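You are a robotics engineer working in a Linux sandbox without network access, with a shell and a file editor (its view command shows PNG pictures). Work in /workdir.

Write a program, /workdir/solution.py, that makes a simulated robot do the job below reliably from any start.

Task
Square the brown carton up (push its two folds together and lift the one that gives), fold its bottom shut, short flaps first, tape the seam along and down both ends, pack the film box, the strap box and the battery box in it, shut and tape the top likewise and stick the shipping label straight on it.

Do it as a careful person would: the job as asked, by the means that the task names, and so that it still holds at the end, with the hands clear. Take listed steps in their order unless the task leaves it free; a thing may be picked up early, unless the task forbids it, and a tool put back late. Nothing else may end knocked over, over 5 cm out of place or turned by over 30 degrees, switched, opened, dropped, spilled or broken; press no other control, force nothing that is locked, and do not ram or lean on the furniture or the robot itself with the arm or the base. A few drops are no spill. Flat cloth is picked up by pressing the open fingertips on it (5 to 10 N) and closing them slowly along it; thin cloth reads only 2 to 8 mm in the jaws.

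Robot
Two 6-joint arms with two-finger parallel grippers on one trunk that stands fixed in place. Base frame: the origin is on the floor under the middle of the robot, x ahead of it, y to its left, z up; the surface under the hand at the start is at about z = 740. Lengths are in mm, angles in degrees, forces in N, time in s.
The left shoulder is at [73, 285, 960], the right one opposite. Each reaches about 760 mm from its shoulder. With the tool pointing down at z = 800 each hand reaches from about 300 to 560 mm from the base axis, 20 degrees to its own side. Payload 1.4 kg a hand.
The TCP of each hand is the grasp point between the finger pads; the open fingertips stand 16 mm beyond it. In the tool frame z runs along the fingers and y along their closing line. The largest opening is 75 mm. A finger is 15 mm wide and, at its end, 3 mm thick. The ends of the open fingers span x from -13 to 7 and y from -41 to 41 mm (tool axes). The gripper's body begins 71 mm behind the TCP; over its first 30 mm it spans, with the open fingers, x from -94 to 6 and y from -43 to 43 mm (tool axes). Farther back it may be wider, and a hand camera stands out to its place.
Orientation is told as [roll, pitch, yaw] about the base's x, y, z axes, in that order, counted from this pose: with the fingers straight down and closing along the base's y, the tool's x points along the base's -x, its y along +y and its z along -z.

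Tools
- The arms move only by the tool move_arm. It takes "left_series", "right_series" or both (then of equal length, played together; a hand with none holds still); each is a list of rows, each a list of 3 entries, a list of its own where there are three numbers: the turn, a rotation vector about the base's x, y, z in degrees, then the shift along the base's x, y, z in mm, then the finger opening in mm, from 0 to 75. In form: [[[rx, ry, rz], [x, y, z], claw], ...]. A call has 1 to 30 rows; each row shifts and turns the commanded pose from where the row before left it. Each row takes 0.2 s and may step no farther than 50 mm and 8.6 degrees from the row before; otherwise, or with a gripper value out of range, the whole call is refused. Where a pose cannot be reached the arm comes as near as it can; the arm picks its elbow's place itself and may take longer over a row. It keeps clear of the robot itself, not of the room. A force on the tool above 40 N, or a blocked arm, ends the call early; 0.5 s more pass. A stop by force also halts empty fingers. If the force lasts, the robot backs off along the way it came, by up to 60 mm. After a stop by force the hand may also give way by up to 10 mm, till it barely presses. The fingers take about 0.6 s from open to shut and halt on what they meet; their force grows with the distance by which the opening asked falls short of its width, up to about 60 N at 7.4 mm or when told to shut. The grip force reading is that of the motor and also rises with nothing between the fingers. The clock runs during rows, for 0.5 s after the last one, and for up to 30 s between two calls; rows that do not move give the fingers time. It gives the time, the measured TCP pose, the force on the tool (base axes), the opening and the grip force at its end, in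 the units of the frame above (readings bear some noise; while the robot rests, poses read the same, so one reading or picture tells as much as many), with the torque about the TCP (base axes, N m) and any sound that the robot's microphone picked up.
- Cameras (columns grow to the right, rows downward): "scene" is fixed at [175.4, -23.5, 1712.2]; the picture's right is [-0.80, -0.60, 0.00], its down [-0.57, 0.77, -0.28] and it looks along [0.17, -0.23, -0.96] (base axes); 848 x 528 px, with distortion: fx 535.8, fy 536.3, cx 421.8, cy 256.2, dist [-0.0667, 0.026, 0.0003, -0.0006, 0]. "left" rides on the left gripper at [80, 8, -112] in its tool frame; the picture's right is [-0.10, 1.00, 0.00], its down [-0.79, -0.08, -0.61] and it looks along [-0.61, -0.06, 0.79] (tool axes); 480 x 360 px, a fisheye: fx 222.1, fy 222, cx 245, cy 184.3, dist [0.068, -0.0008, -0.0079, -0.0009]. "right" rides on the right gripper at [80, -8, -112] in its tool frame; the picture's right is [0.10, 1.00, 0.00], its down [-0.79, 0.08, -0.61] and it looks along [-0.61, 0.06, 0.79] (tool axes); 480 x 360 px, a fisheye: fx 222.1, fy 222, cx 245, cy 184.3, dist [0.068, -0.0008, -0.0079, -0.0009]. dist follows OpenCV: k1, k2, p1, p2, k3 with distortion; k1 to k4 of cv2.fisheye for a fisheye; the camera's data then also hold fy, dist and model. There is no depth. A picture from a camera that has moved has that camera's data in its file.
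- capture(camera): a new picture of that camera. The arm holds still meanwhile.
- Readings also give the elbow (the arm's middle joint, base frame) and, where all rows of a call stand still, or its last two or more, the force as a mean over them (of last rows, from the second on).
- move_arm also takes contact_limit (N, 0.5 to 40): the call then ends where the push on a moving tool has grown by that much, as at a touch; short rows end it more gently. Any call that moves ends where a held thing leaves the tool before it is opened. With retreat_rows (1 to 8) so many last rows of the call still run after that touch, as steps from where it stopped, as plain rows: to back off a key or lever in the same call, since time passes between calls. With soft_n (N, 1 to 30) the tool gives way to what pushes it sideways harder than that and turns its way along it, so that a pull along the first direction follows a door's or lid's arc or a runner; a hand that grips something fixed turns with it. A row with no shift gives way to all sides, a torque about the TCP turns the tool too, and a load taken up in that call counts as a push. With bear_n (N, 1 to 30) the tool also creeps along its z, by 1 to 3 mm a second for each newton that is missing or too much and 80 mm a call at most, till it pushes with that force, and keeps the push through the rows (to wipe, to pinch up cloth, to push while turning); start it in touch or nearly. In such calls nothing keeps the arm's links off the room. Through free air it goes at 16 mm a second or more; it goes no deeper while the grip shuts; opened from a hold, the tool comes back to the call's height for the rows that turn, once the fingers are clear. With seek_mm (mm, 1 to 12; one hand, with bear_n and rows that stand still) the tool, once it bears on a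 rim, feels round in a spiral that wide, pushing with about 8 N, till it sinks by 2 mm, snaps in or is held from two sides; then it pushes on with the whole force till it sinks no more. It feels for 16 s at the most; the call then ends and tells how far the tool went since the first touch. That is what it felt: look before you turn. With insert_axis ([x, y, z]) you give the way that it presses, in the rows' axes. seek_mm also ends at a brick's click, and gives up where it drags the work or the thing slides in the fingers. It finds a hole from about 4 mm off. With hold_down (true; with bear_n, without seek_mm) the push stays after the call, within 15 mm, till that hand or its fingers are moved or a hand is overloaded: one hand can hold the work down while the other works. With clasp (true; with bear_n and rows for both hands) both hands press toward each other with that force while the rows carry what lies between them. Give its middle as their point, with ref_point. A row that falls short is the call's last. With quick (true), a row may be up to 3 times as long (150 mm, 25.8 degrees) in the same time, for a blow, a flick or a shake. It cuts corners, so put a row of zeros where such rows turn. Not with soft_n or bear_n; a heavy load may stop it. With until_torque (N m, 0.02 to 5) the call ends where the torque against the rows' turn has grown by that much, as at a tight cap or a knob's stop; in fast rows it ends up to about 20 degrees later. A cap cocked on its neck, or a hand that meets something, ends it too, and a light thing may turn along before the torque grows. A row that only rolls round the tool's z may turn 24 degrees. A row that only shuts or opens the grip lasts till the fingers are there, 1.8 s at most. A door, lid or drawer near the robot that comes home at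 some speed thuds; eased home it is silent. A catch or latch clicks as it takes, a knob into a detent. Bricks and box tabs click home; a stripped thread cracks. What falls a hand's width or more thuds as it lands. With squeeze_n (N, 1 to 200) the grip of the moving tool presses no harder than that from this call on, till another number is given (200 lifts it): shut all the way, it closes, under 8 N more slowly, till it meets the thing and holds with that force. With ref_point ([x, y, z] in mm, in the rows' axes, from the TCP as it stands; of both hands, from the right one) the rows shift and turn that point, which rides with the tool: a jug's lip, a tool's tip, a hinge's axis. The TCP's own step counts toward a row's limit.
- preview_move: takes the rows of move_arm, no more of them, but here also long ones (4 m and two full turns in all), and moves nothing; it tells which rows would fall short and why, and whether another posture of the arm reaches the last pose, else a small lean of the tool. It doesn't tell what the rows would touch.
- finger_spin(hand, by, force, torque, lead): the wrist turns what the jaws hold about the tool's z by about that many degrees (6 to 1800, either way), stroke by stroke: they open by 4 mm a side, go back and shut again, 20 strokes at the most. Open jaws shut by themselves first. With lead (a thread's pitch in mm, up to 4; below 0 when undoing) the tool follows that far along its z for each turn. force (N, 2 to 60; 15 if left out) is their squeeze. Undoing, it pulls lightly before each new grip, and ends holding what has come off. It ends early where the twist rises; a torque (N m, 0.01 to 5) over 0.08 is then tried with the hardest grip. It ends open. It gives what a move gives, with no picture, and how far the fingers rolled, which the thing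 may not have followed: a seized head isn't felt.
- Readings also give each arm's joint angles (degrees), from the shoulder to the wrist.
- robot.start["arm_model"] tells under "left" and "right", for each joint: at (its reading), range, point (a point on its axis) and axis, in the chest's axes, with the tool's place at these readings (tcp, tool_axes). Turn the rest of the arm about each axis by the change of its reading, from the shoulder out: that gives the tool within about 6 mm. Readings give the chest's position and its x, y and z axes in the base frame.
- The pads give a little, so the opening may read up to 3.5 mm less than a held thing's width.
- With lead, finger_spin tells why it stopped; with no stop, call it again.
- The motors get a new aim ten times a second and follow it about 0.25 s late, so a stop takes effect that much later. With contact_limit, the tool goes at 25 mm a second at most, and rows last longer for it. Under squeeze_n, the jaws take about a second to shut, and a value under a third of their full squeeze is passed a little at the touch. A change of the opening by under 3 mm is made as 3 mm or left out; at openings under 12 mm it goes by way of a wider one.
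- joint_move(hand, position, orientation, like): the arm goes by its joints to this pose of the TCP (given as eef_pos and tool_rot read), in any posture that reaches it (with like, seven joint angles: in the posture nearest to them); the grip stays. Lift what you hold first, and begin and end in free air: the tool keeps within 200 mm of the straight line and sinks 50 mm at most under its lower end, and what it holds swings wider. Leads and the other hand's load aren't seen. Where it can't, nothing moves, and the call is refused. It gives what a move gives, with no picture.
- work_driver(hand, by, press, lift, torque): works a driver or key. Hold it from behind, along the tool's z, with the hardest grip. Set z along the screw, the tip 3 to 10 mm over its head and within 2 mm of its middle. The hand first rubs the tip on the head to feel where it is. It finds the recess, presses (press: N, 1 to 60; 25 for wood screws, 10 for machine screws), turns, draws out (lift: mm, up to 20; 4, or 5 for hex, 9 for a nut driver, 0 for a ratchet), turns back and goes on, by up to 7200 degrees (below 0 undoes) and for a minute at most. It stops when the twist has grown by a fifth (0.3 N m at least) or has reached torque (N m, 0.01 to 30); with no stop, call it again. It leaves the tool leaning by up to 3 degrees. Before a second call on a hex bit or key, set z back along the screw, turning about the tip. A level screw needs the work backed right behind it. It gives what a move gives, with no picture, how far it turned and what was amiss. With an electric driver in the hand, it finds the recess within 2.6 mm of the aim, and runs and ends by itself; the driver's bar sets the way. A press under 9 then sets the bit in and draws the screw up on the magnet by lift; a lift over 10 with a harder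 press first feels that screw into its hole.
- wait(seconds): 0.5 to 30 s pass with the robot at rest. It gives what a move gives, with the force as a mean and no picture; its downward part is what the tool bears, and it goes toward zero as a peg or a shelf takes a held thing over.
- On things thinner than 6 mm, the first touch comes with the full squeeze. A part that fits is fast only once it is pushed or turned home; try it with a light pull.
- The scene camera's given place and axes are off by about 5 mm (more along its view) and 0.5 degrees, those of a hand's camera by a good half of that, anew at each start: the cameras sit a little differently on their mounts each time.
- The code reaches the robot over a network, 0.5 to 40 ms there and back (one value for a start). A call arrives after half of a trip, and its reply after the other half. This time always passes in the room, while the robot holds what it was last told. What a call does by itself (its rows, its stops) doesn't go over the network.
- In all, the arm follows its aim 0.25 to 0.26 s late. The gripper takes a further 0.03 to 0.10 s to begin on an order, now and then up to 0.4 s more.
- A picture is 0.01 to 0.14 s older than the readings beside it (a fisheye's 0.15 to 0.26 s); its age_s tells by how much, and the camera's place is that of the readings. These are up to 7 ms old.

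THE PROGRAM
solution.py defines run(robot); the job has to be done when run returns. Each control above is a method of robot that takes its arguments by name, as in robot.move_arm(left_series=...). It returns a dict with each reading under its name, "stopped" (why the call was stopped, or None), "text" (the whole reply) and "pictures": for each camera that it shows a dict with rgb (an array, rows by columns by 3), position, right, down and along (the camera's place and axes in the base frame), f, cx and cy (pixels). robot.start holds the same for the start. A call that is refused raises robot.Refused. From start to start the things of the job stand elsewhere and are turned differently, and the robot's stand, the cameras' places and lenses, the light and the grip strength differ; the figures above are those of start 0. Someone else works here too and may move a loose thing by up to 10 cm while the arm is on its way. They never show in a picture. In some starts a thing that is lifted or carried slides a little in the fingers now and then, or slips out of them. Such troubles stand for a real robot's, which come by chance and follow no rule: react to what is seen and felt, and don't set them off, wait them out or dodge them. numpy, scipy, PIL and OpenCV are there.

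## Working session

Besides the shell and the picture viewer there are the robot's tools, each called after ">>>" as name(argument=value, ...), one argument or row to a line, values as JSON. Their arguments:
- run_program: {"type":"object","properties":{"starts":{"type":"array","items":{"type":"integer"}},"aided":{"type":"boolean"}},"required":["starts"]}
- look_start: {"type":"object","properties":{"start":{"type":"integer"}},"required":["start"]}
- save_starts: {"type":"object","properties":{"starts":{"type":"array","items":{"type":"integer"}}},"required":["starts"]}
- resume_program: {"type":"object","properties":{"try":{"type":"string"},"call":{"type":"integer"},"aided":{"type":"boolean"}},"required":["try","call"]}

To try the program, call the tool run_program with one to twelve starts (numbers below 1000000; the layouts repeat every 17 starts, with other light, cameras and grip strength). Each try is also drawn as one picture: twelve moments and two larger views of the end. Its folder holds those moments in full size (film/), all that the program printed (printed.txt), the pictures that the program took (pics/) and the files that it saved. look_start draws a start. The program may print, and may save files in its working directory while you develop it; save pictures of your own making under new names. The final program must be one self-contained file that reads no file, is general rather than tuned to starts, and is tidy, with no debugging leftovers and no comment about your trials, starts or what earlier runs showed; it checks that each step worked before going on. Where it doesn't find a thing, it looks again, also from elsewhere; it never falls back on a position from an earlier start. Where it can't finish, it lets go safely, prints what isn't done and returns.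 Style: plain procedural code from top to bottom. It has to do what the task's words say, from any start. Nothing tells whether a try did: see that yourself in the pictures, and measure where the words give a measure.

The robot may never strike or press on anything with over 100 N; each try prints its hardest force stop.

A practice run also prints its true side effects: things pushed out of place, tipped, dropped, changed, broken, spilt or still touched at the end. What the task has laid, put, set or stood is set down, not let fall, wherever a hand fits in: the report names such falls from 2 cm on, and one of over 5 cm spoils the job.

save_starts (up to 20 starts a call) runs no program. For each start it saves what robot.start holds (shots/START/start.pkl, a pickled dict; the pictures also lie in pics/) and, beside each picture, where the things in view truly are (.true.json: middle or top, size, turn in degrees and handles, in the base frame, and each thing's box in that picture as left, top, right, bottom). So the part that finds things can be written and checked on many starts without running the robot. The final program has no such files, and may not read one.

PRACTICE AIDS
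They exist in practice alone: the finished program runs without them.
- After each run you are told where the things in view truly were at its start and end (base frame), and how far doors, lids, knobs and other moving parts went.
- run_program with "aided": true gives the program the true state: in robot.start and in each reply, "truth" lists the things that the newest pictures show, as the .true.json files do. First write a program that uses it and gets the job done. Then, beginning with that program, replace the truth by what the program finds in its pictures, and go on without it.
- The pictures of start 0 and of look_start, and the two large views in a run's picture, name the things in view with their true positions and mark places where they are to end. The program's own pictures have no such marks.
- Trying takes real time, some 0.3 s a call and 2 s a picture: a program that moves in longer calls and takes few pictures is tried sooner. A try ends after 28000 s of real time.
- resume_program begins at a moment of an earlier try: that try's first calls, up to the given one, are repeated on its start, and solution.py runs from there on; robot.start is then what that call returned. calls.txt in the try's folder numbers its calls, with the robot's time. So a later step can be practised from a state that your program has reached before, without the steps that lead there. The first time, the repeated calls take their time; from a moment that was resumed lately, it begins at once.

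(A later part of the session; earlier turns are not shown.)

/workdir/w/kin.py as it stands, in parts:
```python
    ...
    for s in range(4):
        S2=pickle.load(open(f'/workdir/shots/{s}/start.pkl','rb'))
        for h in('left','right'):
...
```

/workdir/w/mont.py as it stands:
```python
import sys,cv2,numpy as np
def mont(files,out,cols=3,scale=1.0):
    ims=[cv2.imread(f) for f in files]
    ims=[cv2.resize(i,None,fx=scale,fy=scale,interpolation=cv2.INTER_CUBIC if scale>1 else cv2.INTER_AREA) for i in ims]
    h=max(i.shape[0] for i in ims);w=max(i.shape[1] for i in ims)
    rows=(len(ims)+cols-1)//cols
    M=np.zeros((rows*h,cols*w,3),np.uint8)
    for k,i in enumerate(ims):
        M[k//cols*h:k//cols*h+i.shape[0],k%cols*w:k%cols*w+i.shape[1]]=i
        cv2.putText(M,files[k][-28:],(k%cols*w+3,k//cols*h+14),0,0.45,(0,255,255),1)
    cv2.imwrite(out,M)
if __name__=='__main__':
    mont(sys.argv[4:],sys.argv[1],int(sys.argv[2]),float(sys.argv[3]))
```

View /workdir/w/a.png

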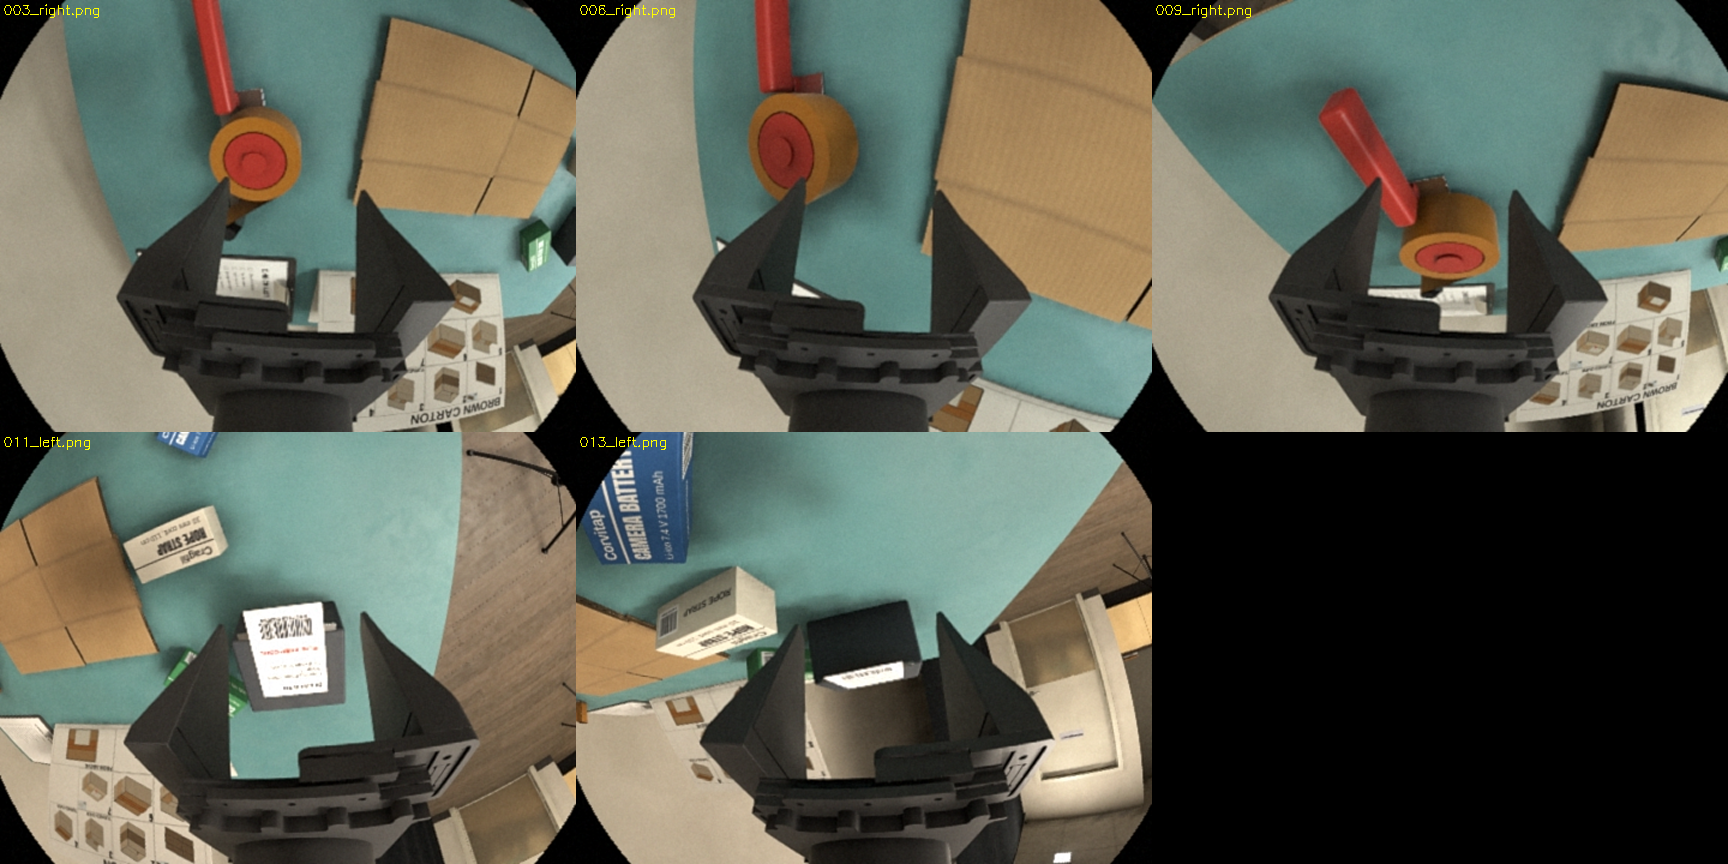

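View /workdir/runs/002_start6/film.png

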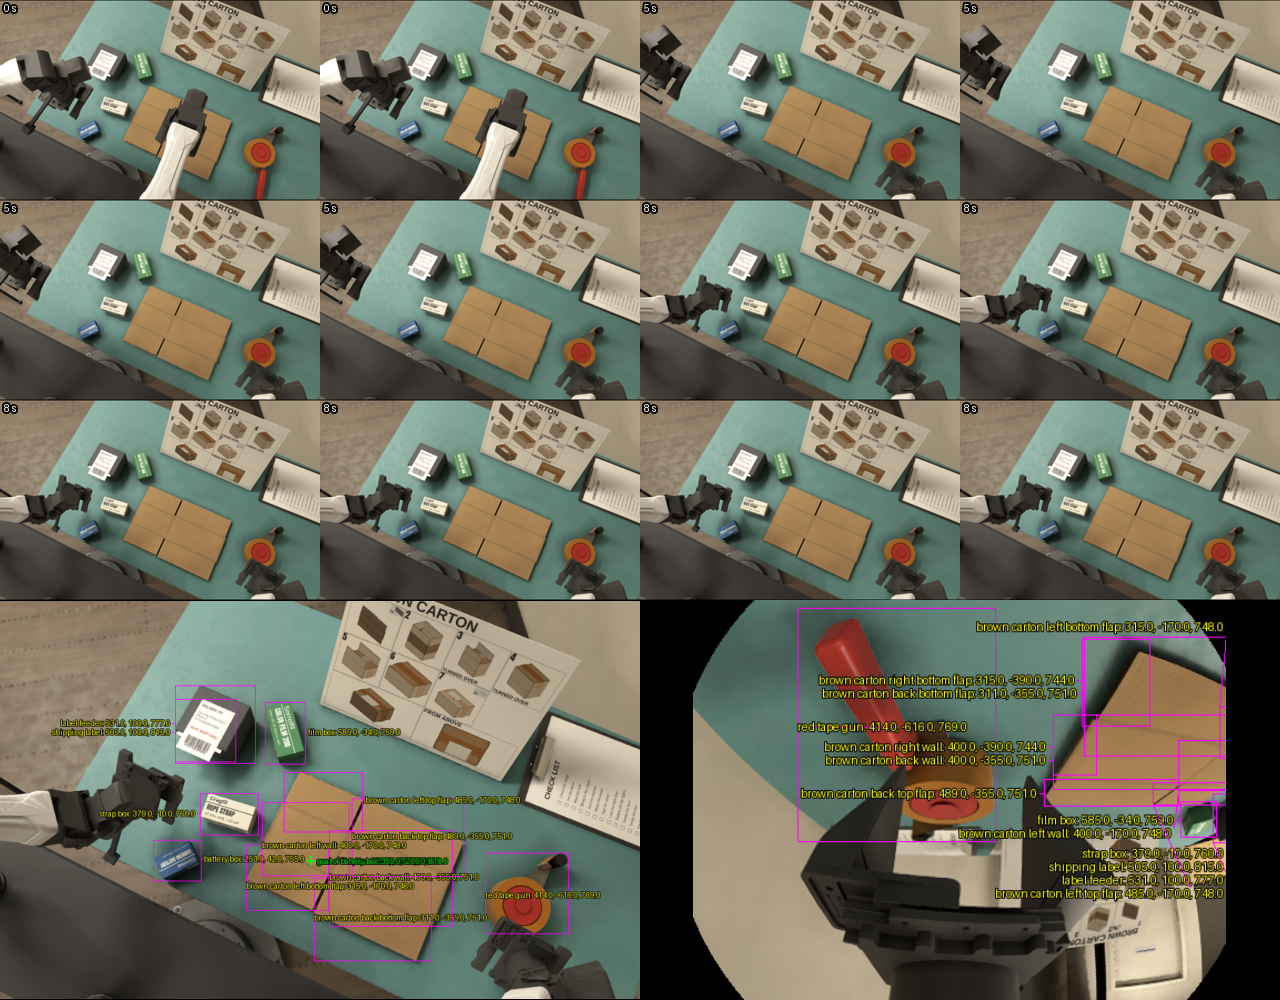

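```bash
cd /workdir; cat > w/lib.py <<'E'
import numpy as np, cv2, pickle, time
from scipy.spatial.transform import Rotation as Rot, Slerp
np.set_printoptions(precision=1,suppress=True,linewidth=200)
R0=np.diag([-1.,1,-1])
A=lambda *a: np.array(a,float)
def rv(v): return Rot.from_rotvec(np.radians(v)).as_matrix()
def Rx(a): return rv([a,0,0])
def Ry(a): return rv([0,a,0])
def Rz(a): return rv([0,0,a])
def rvec(R): return np.degrees(Rot.from_matrix(R).as_rotvec())
def rpy2R(a): return Rot.from_euler('xyz',a,degrees=True).as_matrix()@R0
def R2rpy(R): return Rot.from_matrix(R@R0).as_euler('xyz',degrees=True)
def unit(v): v=np.array(v,float); return v/np.linalg.norm(v)
def frame(z,y=None,x=None):
    z=unit(z)
    if y is not None:
        y=np.array(y,float);y=unit(y-z*(y@z));x=np.cross(y,z)
    else:
        x=np.array(x,float);x=unit(x-z*(x@z));y=np.cross(z,x)
    return np.array([x,y,z]).T
class G: pass
H=('left','right')
def init(robot):
    G.robot=robot;G.r=robot.start;G.cmd={};G.claw={};G.n=0
    for h in H:
        G.cmd[h]=pose(h);G.claw[h]=float(np.clip(G.r[h+'_width'],0,75))
def pose(h): return np.array(G.r[h+'_eef_pos']),rpy2R(G.r[h+'_tool_rot'])
def force(h): return np.array(G.r[h+'_wrist_force'])
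def q6(h): return np.array(G.r[h+'_joint angles'])[[0,1,3,4,5,6]]
def show(h,tag=''):
    p,R=pose(h);c,C=G.cmd[h]
    print(f"{tag} t={G.r['time']:.1f} {h[0]} p{p} rpy{R2rpy(R)} err{p-c} {rvec(R@C.T)} F{force(h)} T{np.round(np.array(G.r[h+'_torque'])*100)} w{G.r[h+'_width']} g{G.r[h+'_grasp_force']} q{np.round(q6(h))}",G.r['stopped'] or '')
def extra():
    return [l for l in G.r['text'].split('\n') if not l.startswith(('left_','right_','chest','time','left joints','right joints'))]
E
cat > solution.py <<'E'
import sys; sys.path.insert(0,'/workdir/w')
from lib import *
def run(robot):
    init(robot)
    def mv(rows,**k):
        G.r=robot.move_arm(right_series=rows,**k)
        p,R=G.cmd['right']
        for t,s,c in rows: p=p+s;R=rv(t)@R
        G.cmd['right']=(p,R);show('right');print(extra(),G.r.get('pictures',{}).keys())
    z=[0,0,0]
    for i in range(2): mv([[z,z,75]])
    for i in range(3): mv([[z,[20,0,0],75]]*3);mv([[z,[-20,0,0],75]]*3)
    for i in range(5): mv([[z,[2,0,0],75]])
    for i in range(3): mv([[z,z,75]]*3)
    mv([[z,[0,0,-20],0]]*7)
    mv([[z,[0,0,-5],0]]*20,contact_limit=8)
    for i in range(2): mv([[z,z,0]]*3)
    mv([[z,[0,0,-3],0]]*3)
    mv([[z,[0,0,-3],0]]*3)
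    mv([[z,z,0]]*3)
    mv([[z,[0,0,20],0]]*5)
    for pos,ori in [([560,-520,830],[-30,-40,-35]),([500,-690,830],[0,-50,30]),([590,-590,880],[0,-30,-30]),([400,-560,810],[0,-45,-100])]:
        try:
            G.r=robot.joint_move(hand='right',position=[pos[0]-60,pos[1],950],orientation=ori)
            G.r=robot.joint_move(hand='right',position=pos,orientation=ori)
            G.cmd['right']=(A(*pos),rpy2R(ori));show('right')
            mv([[z,z,75]]*3)
            robot.capture(camera='right')
        except robot.Refused as e: print('ref',e)
E
```

```text
(no output)
```

>>> run_program(
  starts=[6],
)

```text
start 6: the program ran to its end; ended at 37 s after 35 calls; force stops 0; side effects: none; picture: runs/003_start6/film.png
truly, at the start (base frame, mm): film box middle [585.0, -34.0, 759.0], turned -140.0 degrees; brown carton inside top [355.0, -205.0, 818.0], turned -90.0 degrees; strap box middle [379.0, -10.0, 760.0], turned -82.0 degrees; battery box middle [251.0, 42.0, 755.0], turned 142.0 degrees; shipping label middle [505.0, 100.0, 815.0], turned -90.0 degrees; brown carton back bottom flap middle [311.0, -355.0, 751.0], turned to 0.0 degrees (shut 90.0, open 0.0); brown carton front bottom flap middle [311.0, -205.0, 742.0], turned to 0.0 degrees (shut 90.0, open 0.0); brown carton back wall middle [400.0, -355.0, 751.0], turned to 178.0 degrees (shut 90.0, open 0.0); brown carton left bottom flap middle [315.0, -170.0, 748.0], turned to 0.0 degrees (shut 90.0, open 0.0); brown carton left wall middle [400.0, -170.0, 748.0], turned to 2.0 degrees (shut 90.0, open 0.0); brown carton back top flap middle [489.0, -355.0, 751.0], turned to 0.0 degrees (shut 90.0, open 0.0); brown carton front top flap middle [489.0, -205.0, 742.0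], turned to 0.0 degrees (shut 90.0, open 0.0); brown carton left top flap middle [485.0, -170.0, 748.0], turned to 0.0 degrees (shut 90.0, open 0.0); label feeder middle [531.0, 100.0, 777.0], turned -90.0 degrees; red tape gun middle [414.0, -616.0, 769.0], turned 10.0 degrees
truly, at the end (base frame, mm): film box middle [585.0, -34.0, 759.0], turned -140.0 degrees; brown carton inside top [355.0, -205.0, 818.0], turned -90.0 degrees; strap box middle [379.0, -10.0, 760.0], turned -82.0 degrees; battery box middle [251.0, 42.0, 755.0], turned 142.0 degrees; shipping label middle [505.0, 100.0, 815.0], turned -90.0 degrees; red tape gun middle [419.0, -621.0, 769.0], turned 4.0 degrees; brown carton back wall middle [400.0, -355.0, 751.0], turned to 178.0 degrees (shut 90.0, open 0.0); brown carton back top flap middle [489.0, -355.0, 751.0], turned to 0.0 degrees (shut 90.0, open 0.0); brown carton back bottom flap middle [311.0, -355.0, 751.0], turned to 0.5 degrees (shut 90.0, open 0.0); brown carton left bottom flap middle [315.0, -170.0, 748.0], turned to 0.0 degrees (shut 90.0, open 0.0); label feeder middle [531.0, 100.0, 777.0], turned -90.0 degrees; brown carton front top flap middle [489.0, -205.0, 742.0], turned to -0.0 degrees (shut 90.0, open 0.0); brown carton front bottom flap middle [311.0, -205.0, 742.0], turned to 0.1 degrees (shut 90.0, open 0.0); brown carton left wall middle [400.0, -170.0, 748.0], turned to 2.0 degrees (shut 90.0, open 0.0); clipboard middle [775.0, -690.0, 749.0], turned 2.0 degrees; brown carton left top flap middle [485.0, -170.0, 748.0], turned to 0.0 degrees (shut 90.0, open 0.0)
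truly, parts that move: brown carton back bottom flap turns from 90 (shut) to 0 (open) degrees: 0 at the start, 0 to 0.5 on the way, 0.5 at the end; brown carton front bottom flap turns from 90 (shut) to 0 (open) degrees: 0 at the start, 0 to 0.1 on the way, 0.1 at the end; brown carton back wall turns from 90 (shut) to 0 (open) degrees: 178 at the start, 178 to 178 on the way, 178 at the end; brown carton left bottom flap turns from 90 (shut) to 0 (open) degrees: 0 at the start, 0 to 0 on the way, 0 at the end; brown carton left wall turns from 90 (shut) to 0 (open) degrees: 2 at the start, 2 to 2 on the way, 2 at the end; brown carton back top flap turns from 90 (shut) to 0 (open) degrees: 0 at the start, 0 to 0 on the way, 0 at the end; brown carton front top flap turns from 90 (shut) to 0 (open) degrees: 0 at the start, 0 to 0 on the way, -0 at the end; brown carton left top flap turns from 90 (shut) to 0 (open) degrees: 0 at the start, 0 to 0 on the way, 0 at the end
. 4. 1.] w0.0 g42.4 q[  2.  19. 121.  40.  90.   2.] 
[] dict_keys([])
 t=20.9 r p[ 327.5 -288.4  767.7] rpy[ 0.4 -0.6  0.4] err[ 4.5  0.2 55.1] [ 0.  -0.6  0. ] F[ 0.  -1.1  3.5] T[-6. -8.  1.] w0.0 g41.9 q[  2.  27. 125.  28.  90.   2.] stopped in row 14 (right hand): the force on the tool changed by as much as was asked; the commanded pose now lies on the row's line, as far along as the tool got
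["stopped in row 14 (right hand): the force on the tool changed by as much as was asked; the commanded pose now lies on the row's line, as far along as the tool got"] dict_keys([])
 t=22.0 r p[ 327.5 -288.4  767.8] rpy[ 0.4 -0.6  0.4] err[ 4.5  0.2 55.2] [ 0.  -0.6  0. ] F[0.4 0.5 3.1] T[-1. -8.  0.] w0.0 g42.0 q[  2.  27. 125.  28.  90.   2.] 
[] dict_keys([])
 t=23.2 r p[ 327.5 -288.4  767.9] rpy[ 0.4 -0.6  0.4] err[ 4.5  0.2 55.3] [ 0.  -0.6  0. ] F[-0.7 -0.3  2.8] T[-3. -8. -3.] w0.0 g42.4 q[  2.  27. 125.  28.  90.   2.] 
[] dict_keys([])
 t=24.3 r p[ 327.8 -288.8  767. ] rpy[ 0.4 -0.7  0.4] err[ 4.8 -0.2 63.4] [ 0.  -0.7  0. ] F[-1.2 -0.3  7. ] T[ 3.  7. -5.] w0.0 g42.0 q[  2.  27. 125.  28.  90.   2.] 
[] dict_keys([])
 t=25.5 r p[ 327.5 -288.7  766. ] rpy[ 0.4 -0.6  0.4] err[ 4.5 -0.1 71.4] [ 0.  -0.6  0. ] F[-2.8 -0.1 14.7] T[ 1.  2. -3.] w0.0 g42.2 q[  2.  27. 125.  27.  90.   2.] 
[] dict_keys([])
 t=26.6 r p[ 327.5 -288.7  766. ] rpy[ 0.4 -0.6  0.4] err[ 4.5 -0.1 71.4] [ 0.  -0.6  0. ] F[-3.5  0.  14.6] T[  1. -10.  -2.] w0.0 g42.2 q[  2.  27. 125.  28.  90.   2.] 
[] dict_keys([])
 t=28.2 r p[ 326.3 -288.1  839.3] rpy[ 0.4 -0.3  0.4] err[ 3.3  0.5 44.7] [ 0.  -0.3  0. ] F[-1.1  0.3 -3.5] T[ 1. -7.  3.] w0.0 g42.2 q[  2.  16. 119.  44.  90.   2.] 
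[] dict_keys([])
 t=30.4 r p[ 542.5 -514.7  816.1] rpy[-31.1 -35.2 -33.4] err[-17.5   5.3 -13.9] [2.  4.5 0.9] F[-10.    1.3  -1.8] T[-2. 10. 11.] w0.0 g42.3 q[-14.  56.  67.  35. 131.  22.] 
 t=32.1 r p[ 556.3 -518.   827.1] rpy[-29.6 -38.5 -34.6] err[-3.7  2.  -2.9] [1.1 1.1 0.7] F[-1.4  0.9  0.2] T[12.  7.  8.] w74.7 g0.0 q[-14.  56.  65.  34. 131.  22.] 
[] dict_keys([])
ref it found no way there; nothing moved
ref it found no way there; nothing moved
 t=35.8 r p[ 394.3 -554.6  813.9] rpy[ -3.3 -43.6 -96.5] err[-5.7  5.4  3.9] [1.7 2.1 1.2] F[-0.2 -0.1  4.6] T[13. -3. 10.] w74.7 g0.0 q[-26.  34. 104.  28. 132.  66.] 
 t=36.9 r p[ 400.1 -560.7  817. ] rpy[ -0.4 -45.4 -99.1] err[ 0.1 -0.7  7. ] [-0.3  0.3  0.6] F[-0.2  0.1  1.9] T[ 4. 10.  4.] w74.7 g0.0 q[-26.  34. 104.  26. 133.  67.] 
[] dict_keys([])
```

```bash
cd /workdir; d=$(ls -d runs/* | tail -1); grep -v '^\[\] dict_keys(\[\])' $d/printed.txt | cut -c1-330;  cd $d/pics; python3 /workdir/w/mont.py /workdir/w/a.png 2 1.3 $(ls *right.png | tail -n +2)
```

```text
 t=0.8 r p[ 313.1 -288.6  952.6] rpy[ 0.4 -0.1  0.4] err[0.1 0.  0. ] [ 0.  -0.1 -0. ] F[0.3 0.9 0.5] T[1. 0. 0.] w75.0 g0.0 q[  2.   6. 105.  69.  90.   2.] 
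 t=1.5 r p[ 313.1 -288.6  952.6] rpy[ 0.4 -0.1  0.4] err[0.1 0.  0. ] [ 0.  -0.1 -0. ] F[-0.5 -1.3 -0.5] T[ 2.  3. -1.] w75.0 g0.0 q[  2.   6. 105.  69.  90.   2.] 
 t=2.6 r p[ 373.  -287.6  952.1] rpy[ 0.4 -1.2  0.2] err[ 0.   1.  -0.5] [ 0.  -1.2 -0.2] F[-5.4 -0.2 -2.3] T[-2. -7. -3.] w75.0 g0.1 q[ 2. 18. 90. 71. 90.  2.] 
 t=3.8 r p[ 311.9 -288.3  953. ] rpy[0.4 1.2 0.4] err[-1.1  0.3  0.4] [-0.   1.2  0. ] F[ 5.  -0.1  1.7] T[ 0.  8. -1.] w75.0 g0.1 q[  2.   7. 104.  71.  90.   2.] 
 t=5.0 r p[ 373.6 -287.5  952.1] rpy[ 0.4 -1.2  0.2] err[ 0.6  1.1 -0.5] [ 0.  -1.2 -0.2] F[-6.8  1.1 -2.1] T[ 1. -6. -3.] w75.0 g0.1 q[ 2. 18. 90. 71. 90.  2.] 
 t=6.1 r p[ 312.6 -288.7  953.7] rpy[0.4 1.2 0.3] err[-0.4 -0.1  1.1] [-0.   1.2 -0.1] F[ 4.8 -0.4  2. ] T[0. 1. 2.] w75.0 g0.0 q[  2.   7. 104.  71.  90.   2.] 
 t=7.2 r p[ 373.5 -287.7  952. ] rpy[ 0.4 -1.1  0.2] err[ 0.5  0.9 -0.6] [ 0.  -1.1 -0.2] F[-6.1  0.6 -3. ] T[-3. -4. -6.] w75.0 g0.2 q[ 2. 18. 90. 71. 90.  2.] 
 t=8.4 r p[ 312.5 -288.5  953. ] rpy[0.4 1.2 0.4] err[-0.5  0.1  0.4] [-0.   1.2  0. ] F[ 4.5 -0.3  2.5] T[0. 6. 0.] w75.0 g0.0 q[  2.   7. 104.  71.  90.   2.] 
 t=9.1 r p[ 314.6 -288.4  952.4] rpy[0.4 0.7 0.4] err[-0.4  0.2 -0.2] [-0.   0.7  0. ] F[3.8 0.6 1.6] T[1. 7. 2.] w75.0 g0.1 q[  2.   7. 104.  70.  90.   2.] 
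 t=9.9 r p[ 314.6 -288.6  952.4] rpy[0.4 0.7 0.3] err[-2.4  0.  -0.2] [-0.   0.7 -0.1] F[ 0.8  0.5 -0.3] T[-2.  1. -2.] w75.0 g0.0 q[  2.   7. 104.  70.  90.   2.] 
 t=10.6 r p[ 314.6 -288.8  952.3] rpy[0.4 0.8 0.3] err[-4.4 -0.2 -0.3] [-0.   0.8 -0.1] F[-1.5  0.6 -1.6] T[-2.  5. -5.] w75.0 g0.0 q[  2.   7. 104.  70.  90.   2.] 
 t=11.4 r p[ 314.7 -288.5  952.2] rpy[0.4 0.8 0.4] err[-6.3  0.1 -0.4] [-0.   0.8  0. ] F[-4.3 -1.5 -2.3] T[2. 5. 2.] w75.0 g0.1 q[  2.   7. 104.  70.  90.   2.] 
 t=12.1 r p[ 315.9 -288.4  952.6] rpy[0.4 0.6 0.4] err[-7.1  0.2  0. ] [-0.   0.6  0. ] F[-6.6 -1.3 -2.5] T[-2.  6. -2.] w75.0 g0.0 q[  2.   7. 104.  70.  90.   2.] 
 t=13.3 r p[ 316.1 -288.6  952.2] rpy[0.4 0.7 0.3] err[-6.9  0.  -0.4] [-0.   0.7 -0.1] F[-6.8 -0.2 -2.2] T[3. 4. 0.] w75.0 g0.0 q[  2.   7. 104.  70.  90.   2.] 
 t=14.4 r p[ 316.2 -288.6  952.2] rpy[0.4 0.6 0.3] err[-6.8  0.  -0.4] [-0.   0.6 -0.1] F[-5.7 -0.5 -2.4] T[0. 5. 1.] w75.0 g0.0 q[  2.   7. 103.  70.  90.   2.] 
 t=15.6 r p[ 316.4 -288.6  952.3] rpy[0.4 0.6 0.3] err[-6.6  0.  -0.3] [-0.   0.6 -0.1] F[-5.8 -0.6 -2.1] T[3. 3. 1.] w75.0 g0.0 q[  2.   7. 103.  70.  90.   2.] 
 t=17.5 r p[ 322.8 -288.2  820.6] rpy[0.3 0.3 0.4] err[-0.2  0.4  8. ] [-0.1  0.3  0. ] F[0.8 0.  3.6] T[2. 4. 1.] w0.0 g42.4 q[  2.  19. 121.  40.  90.   2.] 
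 t=20.9 r p[ 327.5 -288.4  767.7] rpy[ 0.4 -0.6  0.4] err[ 4.5  0.2 55.1] [ 0.  -0.6  0. ] F[ 0.  -1.1  3.5] T[-6. -8.  1.] w0.0 g41.9 q[  2.  27. 125.  28.  90.   2.] stopped in row 14 (right hand): the force on the tool changed by as much as was asked; the commanded pose now lies on the row's line, as far along as the tool got
["stopped in row 14 (right hand): the force on the tool changed by as much as was asked; the commanded pose now lies on the row's line, as far along as the tool got"] dict_keys([])
 t=22.0 r p[ 327.5 -288.4  767.8] rpy[ 0.4 -0.6  0.4] err[ 4.5  0.2 55.2] [ 0.  -0.6  0. ] F[0.4 0.5 3.1] T[-1. -8.  0.] w0.0 g42.0 q[  2.  27. 125.  28.  90.   2.] 
 t=23.2 r p[ 327.5 -288.4  767.9] rpy[ 0.4 -0.6  0.4] err[ 4.5  0.2 55.3] [ 0.  -0.6  0. ] F[-0.7 -0.3  2.8] T[-3. -8. -3.] w0.0 g42.4 q[  2.  27. 125.  28.  90.   2.] 
 t=24.3 r p[ 327.8 -288.8  767. ] rpy[ 0.4 -0.7  0.4] err[ 4.8 -0.2 63.4] [ 0.  -0.7  0. ] F[-1.2 -0.3  7. ] T[ 3.  7. -5.] w0.0 g42.0 q[  2.  27. 125.  28.  90.   2.] 
 t=25.5 r p[ 327.5 -288.7  766. ] rpy[ 0.4 -0.6  0.4] err[ 4.5 -0.1 71.4] [ 0.  -0.6  0. ] F[-2.8 -0.1 14.7] T[ 1.  2. -3.] w0.0 g42.2 q[  2.  27. 125.  27.  90.   2.] 
 t=26.6 r p[ 327.5 -288.7  766. ] rpy[ 0.4 -0.6  0.4] err[ 4.5 -0.1 71.4] [ 0.  -0.6  0. ] F[-3.5  0.  14.6] T[  1. -10.  -2.] w0.0 g42.2 q[  2.  27. 125.  28.  90.   2.] 
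 t=28.2 r p[ 326.3 -288.1  839.3] rpy[ 0.4 -0.3  0.4] err[ 3.3  0.5 44.7] [ 0.  -0.3  0. ] F[-1.1  0.3 -3.5] T[ 1. -7.  3.] w0.0 g42.2 q[  2.  16. 119.  44.  90.   2.] 
 t=30.4 r p[ 542.5 -514.7  816.1] rpy[-31.1 -35.2 -33.4] err[-17.5   5.3 -13.9] [2.  4.5 0.9] F[-10.    1.3  -1.8] T[-2. 10. 11.] w0.0 g42.3 q[-14.  56.  67.  35. 131.  22.] 
 t=32.1 r p[ 556.3 -518.   827.1] rpy[-29.6 -38.5 -34.6] err[-3.7  2.  -2.9] [1.1 1.1 0.7] F[-1.4  0.9  0.2] T[12.  7.  8.] w74.7 g0.0 q[-14.  56.  65.  34. 131.  22.] 
ref it found no way there; nothing moved
ref it found no way there; nothing moved
 t=35.8 r p[ 394.3 -554.6  813.9] rpy[ -3.3 -43.6 -96.5] err[-5.7  5.4  3.9] [1.7 2.1 1.2] F[-0.2 -0.1  4.6] T[13. -3. 10.] w74.7 g0.0 q[-26.  34. 104.  28. 132.  66.] 
 t=36.9 r p[ 400.1 -560.7  817. ] rpy[ -0.4 -45.4 -99.1] err[ 0.1 -0.7  7. ] [-0.3  0.3  0.6] F[-0.2  0.1  1.9] T[ 4. 10.  4.] w74.7 g0.0 q[-26.  34. 104.  26. 133.  67.] 
```

View /workdir/w/a.png

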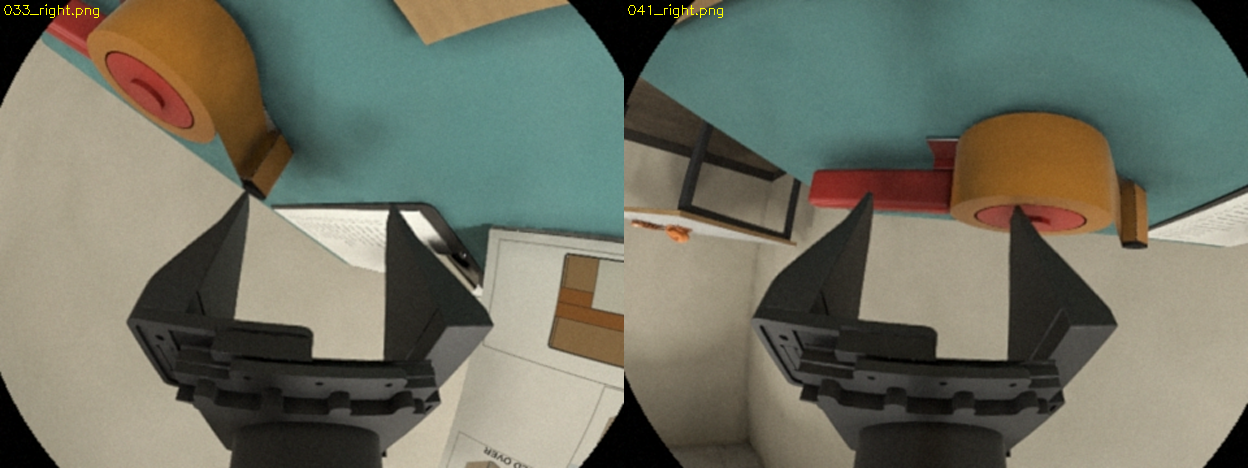

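```bash
cd /workdir; cat >> w/lib.py <<'E'

# ---------------- kinematics
SIDE={'left':1,'right':-1}
QLO=A(-148,-88,2,-88,2,-118);QHI=A(173,118,175,88,178,118)
WR=A(44,0,166.3);L1=264.;L2=np.hypot(245,60);B2=np.degrees(np.arctan2(60,245))
RT=np.array([[0,0,1.],[0,1,0],[-1,0,0]])
def fk(h,q,full=False):
    s=-SIDE[h];b=A(60,300*SIDE[h],960);Z=Rz(s*q[0])
    sh=b+Z@A(20,0,0);el=sh+Z@Ry(q[1])@A(0,0,L1)
    w4=el+Z@Ry(q[1]+q[2]-90)@A(245,0,60)
    R4=Z@Ry(q[1]+q[2]-90+q[3]);W=w4+R4@A(74,0,0)
    R=R4@Rz(SIDE[h]*(q[4]-90))@Rx(s*q[5])@RT
    if full: return W+R@WR,R,(sh,el,w4,W)
    return W+R@WR,R
def ik(h,p,R):
    """returns q, margin (deg; negative when out of range)"""
    s=-SIDE[h];W=p-R@WR-A(60,300*SIDE[h],960)
    a=np.degrees(np.arctan2(W[1],W[0]));Rl=Rz(-a)@R;d=Rl[:,2]
    ph=np.degrees(np.arcsin(np.clip(d[1],-1,1)));th=np.degrees(np.arctan2(-d[2],d[0]))
    if th<-120: th+=360
    u=np.hypot(W[0],W[1])-20-74*np.cos(np.radians(th));v=W[2]+74*np.sin(np.radians(th))
    D=np.hypot(u,v);c=(L1**2+L2**2-D*D)/(2*L1*L2)
    g=np.degrees(np.arccos(np.clip(c,-1,1)))
    al=np.degrees(np.arccos(np.clip((L1**2+D*D-L2**2)/(2*L1*D),-1,1)))
    q2=np.degrees(np.arctan2(u,v))-al;q3=180-g+B2
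    M=(Ry(th)@Rz(ph)).T@Rl@RT.T
    q=A(s*a,q2,q3,th-(q2+q3-90),90+SIDE[h]*ph,s*np.degrees(np.arctan2(M[2,1],M[1,1])))
    return q,min((q-QLO).min(),(QHI-q).min(),(L1+L2-D)*0.8)

# ---------------- motion
def steps(p0,R0_,p1,R1,v,w):
    return max(1,int(np.ceil(max(np.linalg.norm(p1-p0)/v,np.linalg.norm(rvec(R1@R0_.T))/w)-1e-6)))
def line(p0,R0_,p1,R1,n):
    t=rvec(R1@R0_.T)
    return [(p0+(p1-p0)*k/n,rv(t*k/n)@R0_) for k in range(1,n+1)]
def play(paths,claws=None,**kw):
    """paths: hand -> list of (p,R[,claw]) absolute poses, one per row"""
    claws=claws or {}
    n=max(len(v) for v in paths.values())
    for h in claws: G.claw[h]=claws[h]
    for h in paths: paths[h]=list(paths[h])+[paths[h][-1]]*(n-len(paths[h]))
    for i in range(0,n,30):
        args={};seq={}
        for h,P in paths.items():
            p,R=G.cmd[h];rows=[];seq[h]=[(p,R)]
            for w in P[i:i+30]:
                if len(w)>2: G.claw[h]=w[2]
                rows.append([rvec(w[1]@R.T).tolist(),(w[0]-p).tolist(),float(G.claw[h])]);p,R=w[0],w[1];seq[h].append((p,R))
            args[h+'_series']=rows
        G.r=G.robot.move_arm(**args,**kw);G.n+=1
        st=G.r['stopped']
        for h in paths: G.cmd[h]=seq[h][-1]
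        if st:
            print('STOP',st)
            import re
            m=re.search(r'row (\d+)',st);k=int(m.group(1)) if m else len(seq[h])-1
            for h in paths:
                k=min(k,len(seq[h])-1);a,b=seq[h][k-1],seq[h][k];d=b[0]-a[0];p,R=pose(h)
                if np.linalg.norm(d)>1e-3:
                    t=(p-a[0])@d/(d@d);G.cmd[h]=(a[0]+t*d,rv(rvec(b[1]@a[1].T)*np.clip(t,0,1))@a[1])
                else: G.cmd[h]=a
            return False
        e=extra()
        if e: print('NOTE',e)
    return True
def go(v=30,w=6,hold=0,claws=None,kw={},**T):
    """T: hand=[(p,R),...] waypoints, same count for both hands"""
    T={h:([x] if isinstance(x,tuple) else x) for h,x in T.items()}
    cur={h:G.cmd[h] for h in T};paths={h:[] for h in T}
    for k in range(max(len(x) for x in T.values())):
        nx={}
        for h in T:
            p,R=T[h][min(k,len(T[h])-1)][:2]
            nx[h]=(cur[h][0] if p is None else np.array(p,float),cur[h][1] if R is None else R)
            q,m=ik(h,*nx[h])
            if m<0: print('UNREACH',h,nx[h][0],q,round(m,1))
        n=max(steps(*cur[h],*nx[h],v,w) for h in T)
        for h in T: paths[h]+=line(*cur[h],*nx[h],n)
        cur=nx
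    for h in T: paths[h]+=[paths[h][-1]]*hold
    return play(paths,claws,**kw)
def goj(v=40,w=8,claws=None,**T):
    paths={}
    qs={h:(ik(h,*G.cmd[h])[0],ik(h,np.array(T[h][0],float),T[h][1])) for h in T}
    for h in T:
        if qs[h][1][1]<0: print('UNREACH',h,T[h][0],qs[h][1])
    n=1
    while True:
        ok=True
        for h in T:
            a,b=qs[h][0],qs[h][1][0]
            P=[fk(h,a+(b-a)*k/n) for k in range(1,n)]+[(np.array(T[h][0],float),T[h][1])]
            ok&=all(steps(*x,*y,v,w)==1 for x,y in zip([G.cmd[h]]+P,P));paths[h]=P
        if ok or n>120: break
        n+=1
    return play(paths,claws)
def grip(n=2,kw={},**T): return play({h:[G.cmd[h]]*n for h in T},T,**kw)
def shift(h,d,v=20,**k): return go(v=v,**{h:(G.cmd[h][0]+np.array(d,float),None)},**k)
def snap(cam='scene',name=None):
    r=G.robot.capture(camera=cam);G.n+=1;pic=r['pictures'][cam];G.truth={t['name']:t for t in r.get('truth',[])}
    if name: cv2.imwrite(name+'.png',pic['rgb'][:,:,::-1]);pickle.dump(r,open(name+'.pkl','wb'))
    return pic
def truth(*keys):
    for n,t in sorted(G.truth.items()):
        if any(k in n for k in keys): print('   ',n.replace('brown carton','C'),*[f'{k[0]}={t[k]}' for k in('centre','yaw','tilt','now','foot_top_z') if k in t])

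# ---------------- cameras
def project(pic,P):
    P=np.asarray(P,float);C=(P-pic['position'])@np.array([pic['right'],pic['down'],pic['along']]).T
    x,y,z=C[...,0],C[...,1],C[...,2];k=pic['dist']
    if pic['model']=='fisheye':
        r=np.hypot(x,y)+1e-9;t=np.arctan2(r,z);t2=t*t
        s=t*(1+t2*(k[0]+t2*(k[1]+t2*(k[2]+t2*k[3]))))/r;u,v=x*s,y*s
    else:
        x=x/z;y=y/z;r2=x*x+y*y;s=1+r2*(k[0]+r2*(k[1]+r2*k[4]))
        u=x*s+2*k[2]*x*y+k[3]*(r2+2*x*x);v=y*s+k[2]*(r2+2*y*y)+2*k[3]*x*y
    return np.stack([pic['f']*u+pic['cx'],pic['fy']*v+pic['cy']],-1)
def rays(pic,uv):
    uv=np.asarray(uv,float);sh=uv.shape[:-1];uv=uv.reshape(-1,2)
    x=(uv[:,0]-pic['cx'])/pic['f'];y=(uv[:,1]-pic['cy'])/pic['fy'];k=np.array(pic['dist'],float)
    if pic['model']=='fisheye':
        rd=np.hypot(x,y)+1e-9;t=rd.copy()
        for _ in range(12): t2=t*t;t=rd/(1+t2*(k[0]+t2*(k[1]+t2*(k[2]+t2*k[3]))))
        d=np.stack([x/rd*np.sin(t),y/rd*np.sin(t),np.cos(t)],-1)
    else:
        n=cv2.undistortPoints(np.stack([x,y],-1)[:,None],np.eye(3),k)[:,0];d=np.c_[n,np.ones(len(n))]
    d=d@np.array([pic['right'],pic['down'],pic['along']]);d/=np.linalg.norm(d,axis=1)[:,None]
    return d.reshape(*sh,3)
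def onplane(pic,uv,z):
    d=rays(pic,uv);c=np.array(pic['position']);return c+d*((z-c[2])/d[...,2])[...,None]
def topview(pic,z,x0,x1,y0,y1,s=1.):
    X,Y=np.meshgrid(np.arange(x1,x0,-s),np.arange(y1,y0,-s),indexing='ij')
    uv=project(pic,np.stack([X,Y,np.full(X.shape,float(z))],-1)).astype(np.float32)
    return cv2.remap(pic['rgb'],uv[...,0],uv[...,1],cv2.INTER_CUBIC)
def loadpic(base):
    import json
    p=json.load(open(base+'.json'));p={k:(np.array(v) if isinstance(v,list) else v) for k,v in p.items()}
    p['rgb']=cv2.imread(base+'.png')[:,:,::-1].copy();return p
E
cat > w/t1.py <<'E'
import sys; sys.path.insert(0,'/workdir/w')
from lib import *
L=[]
for s in range(17):
    S=pickle.load(open(f'shots/{s}/start.pkl','rb'))
    if s<3:
      for h in H:
        q=np.array(S[h+'_joint angles'])[[0,1,3,4,5,6]];p,R=fk(h,q)
        print(p-S[h+'_eef_pos'],R2rpy(R)-S[h+'_tool_rot'],ik(h,np.array(S[h+'_eef_pos']),rpy2R(S[h+'_tool_rot']))[0]-q)
    im=topview(S['pictures']['scene'],742,50,950,-900,550,4)[:,:,::-1].copy()
    for x in range(200,900,200): cv2.line(im,(0,(950-x)//4),(400,(950-x)//4),(0,255,255),1)
    for y in (-600,-300,0,300): cv2.line(im,((550-y)//4,0),((550-y)//4,400),(0,255,255),1)
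    cv2.putText(im,str(s),(3,20),0,0.7,(0,0,255),2);L.append(im)
print(fk('right',A(-11.4,48.8,71.3,60,124.4,-7.1))[0],[449.3,-478.8,855])
L+=[L[0]*0]*3
cv2.imwrite('w/a.png',np.vstack([np.hstack(L[i:i+4]) for i in range(0,20,4)]))
E
python3 w/t1.py
```

```text
[ 0.1 -0.  -0.1] [-0.   0.   0.1] [ 0.  -0.  -0.   0.   0.  -0.1]
[-0.   0.3  0.3] [ 0. -0.  0.] [-0.  0.  0. -0.  0. -0.]
[ 0.1 -0.1 -0.2] [-0.  -0.  -0.1] [-0.   0.  -0.1  0.1  0.   0.1]
[-0.1  0.   0. ] [ 0. -0.  0.] [-0.  0. -0. -0.  0. -0.]
[-0.1 -0.2 -0.3] [-0.   0.1 -0. ] [-0.  -0.1 -0.  -0.  -0.  -0. ]
[ 0.1 -0.1  0.2] [0.  0.1 0. ] [ 0.  -0.   0.1 -0.1  0.1  0.1]
[ 449.  -478.9  854.9] [449.3, -478.8, 855]
```

View /workdir/w/a.png

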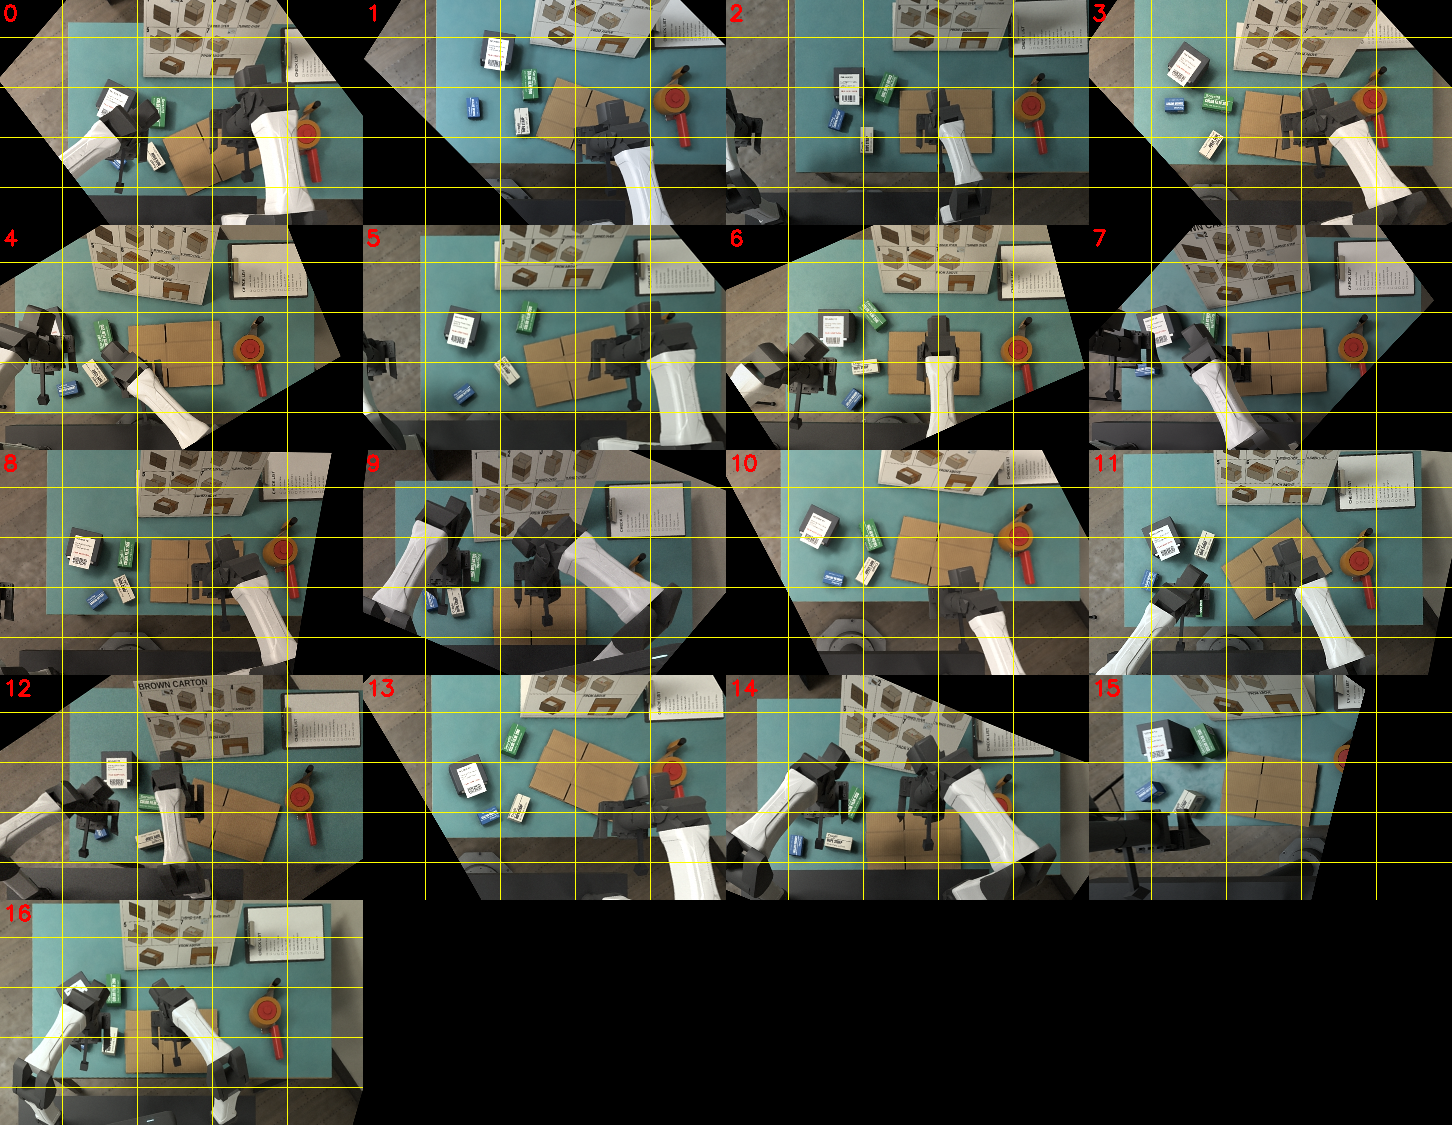

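```bash
cd /workdir; cat > w/last.sh <<'E'
#!/bin/bash
# usage: last.sh [cols scale glob...]
d=$(ls -d /workdir/runs/* | tail -1); echo $d; cut -c1-${W:-230} $d/printed.txt | tail -${N:-80}
if [ -n "$1" ]; then c=$1; s=$2; shift 2; cd $d; python3 /workdir/w/mont.py /workdir/w/a.png $c $s $(ls $@); fi
E
chmod +x w/last.sh
cat >> w/lib.py <<'E'
def crop(pic,c,r,name,s=1.5):
    u,v=project(pic,c);k=int(r*pic['f']/np.linalg.norm(np.array(c)-pic['position']))
    im=cv2.getRectSubPix(np.ascontiguousarray(pic['rgb'][:,:,::-1]),(2*k,2*k),(float(u),float(v)))
    cv2.imwrite(name+'.png',cv2.resize(im,(400,400),interpolation=cv2.INTER_CUBIC))
def shot(name,c=None,r=250,keys=(),cam='scene'):
    G.k=getattr(G,'k',0)+1;name=f's{G.k:02d}_{name}'
    pic=snap(cam)
    if cam=='scene': crop(pic,c if c is not None else G.look,r,name)
    else: cv2.imwrite(name+'.png',cv2.resize(pic['rgb'][:,:,::-1],(400,300),interpolation=cv2.INTER_AREA))
    if keys: print(name);truth(*keys)
    return pic
def ang():
    s=''
    for n,t in sorted(G.truth.items()):
        if 'now' in t: s+=' '+''.join(w[:2] for w in n.split()[2:])+f"={t['now']:.0f}"
    t=G.truth.get('brown carton')
    print('   ang',s,(t['centre'],t['yaw'],t['tilt']) if t else '')
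E
cat > solution.py <<'E'
import sys; sys.path.insert(0,'/workdir/w')
from lib import *
def run(robot):
    init(robot);G.look=A(400,-260,800)
    RL=rpy2R([-35,0,0]);RR=rpy2R([35,0,0])
    tip=lambda p,R: (A(*p)-16*R[:,2],R)
    goj(left=tip([400,-80,860],RL),right=tip([400,-485,860],RR),claws=dict(left=0,right=0))
    go(v=15,left=tip([400,-82,738],RL),right=tip([400,-480,738],RR),hold=2)
    show('left');show('right');shot('down');ang()
    go(v=5,left=tip([400,-95,738],RL),right=tip([400,-455,740],RR),hold=2)
    show('left');show('right');shot('push');ang()
    for a in (5,15,30,50,70,90):
        r=np.radians(a)
        go(v=6,right=tip([400,-315-140*np.cos(r),743+140*np.sin(r)],RR),hold=2)
        show('left');show('right');shot(f'a{a}');ang()
    go(v=10,right=tip([400,-420,900],RR),hold=5)
    shot('rel');ang()
    robot.wait(seconds=10);shot('rel');ang()
E
```

```text
(no output)
```

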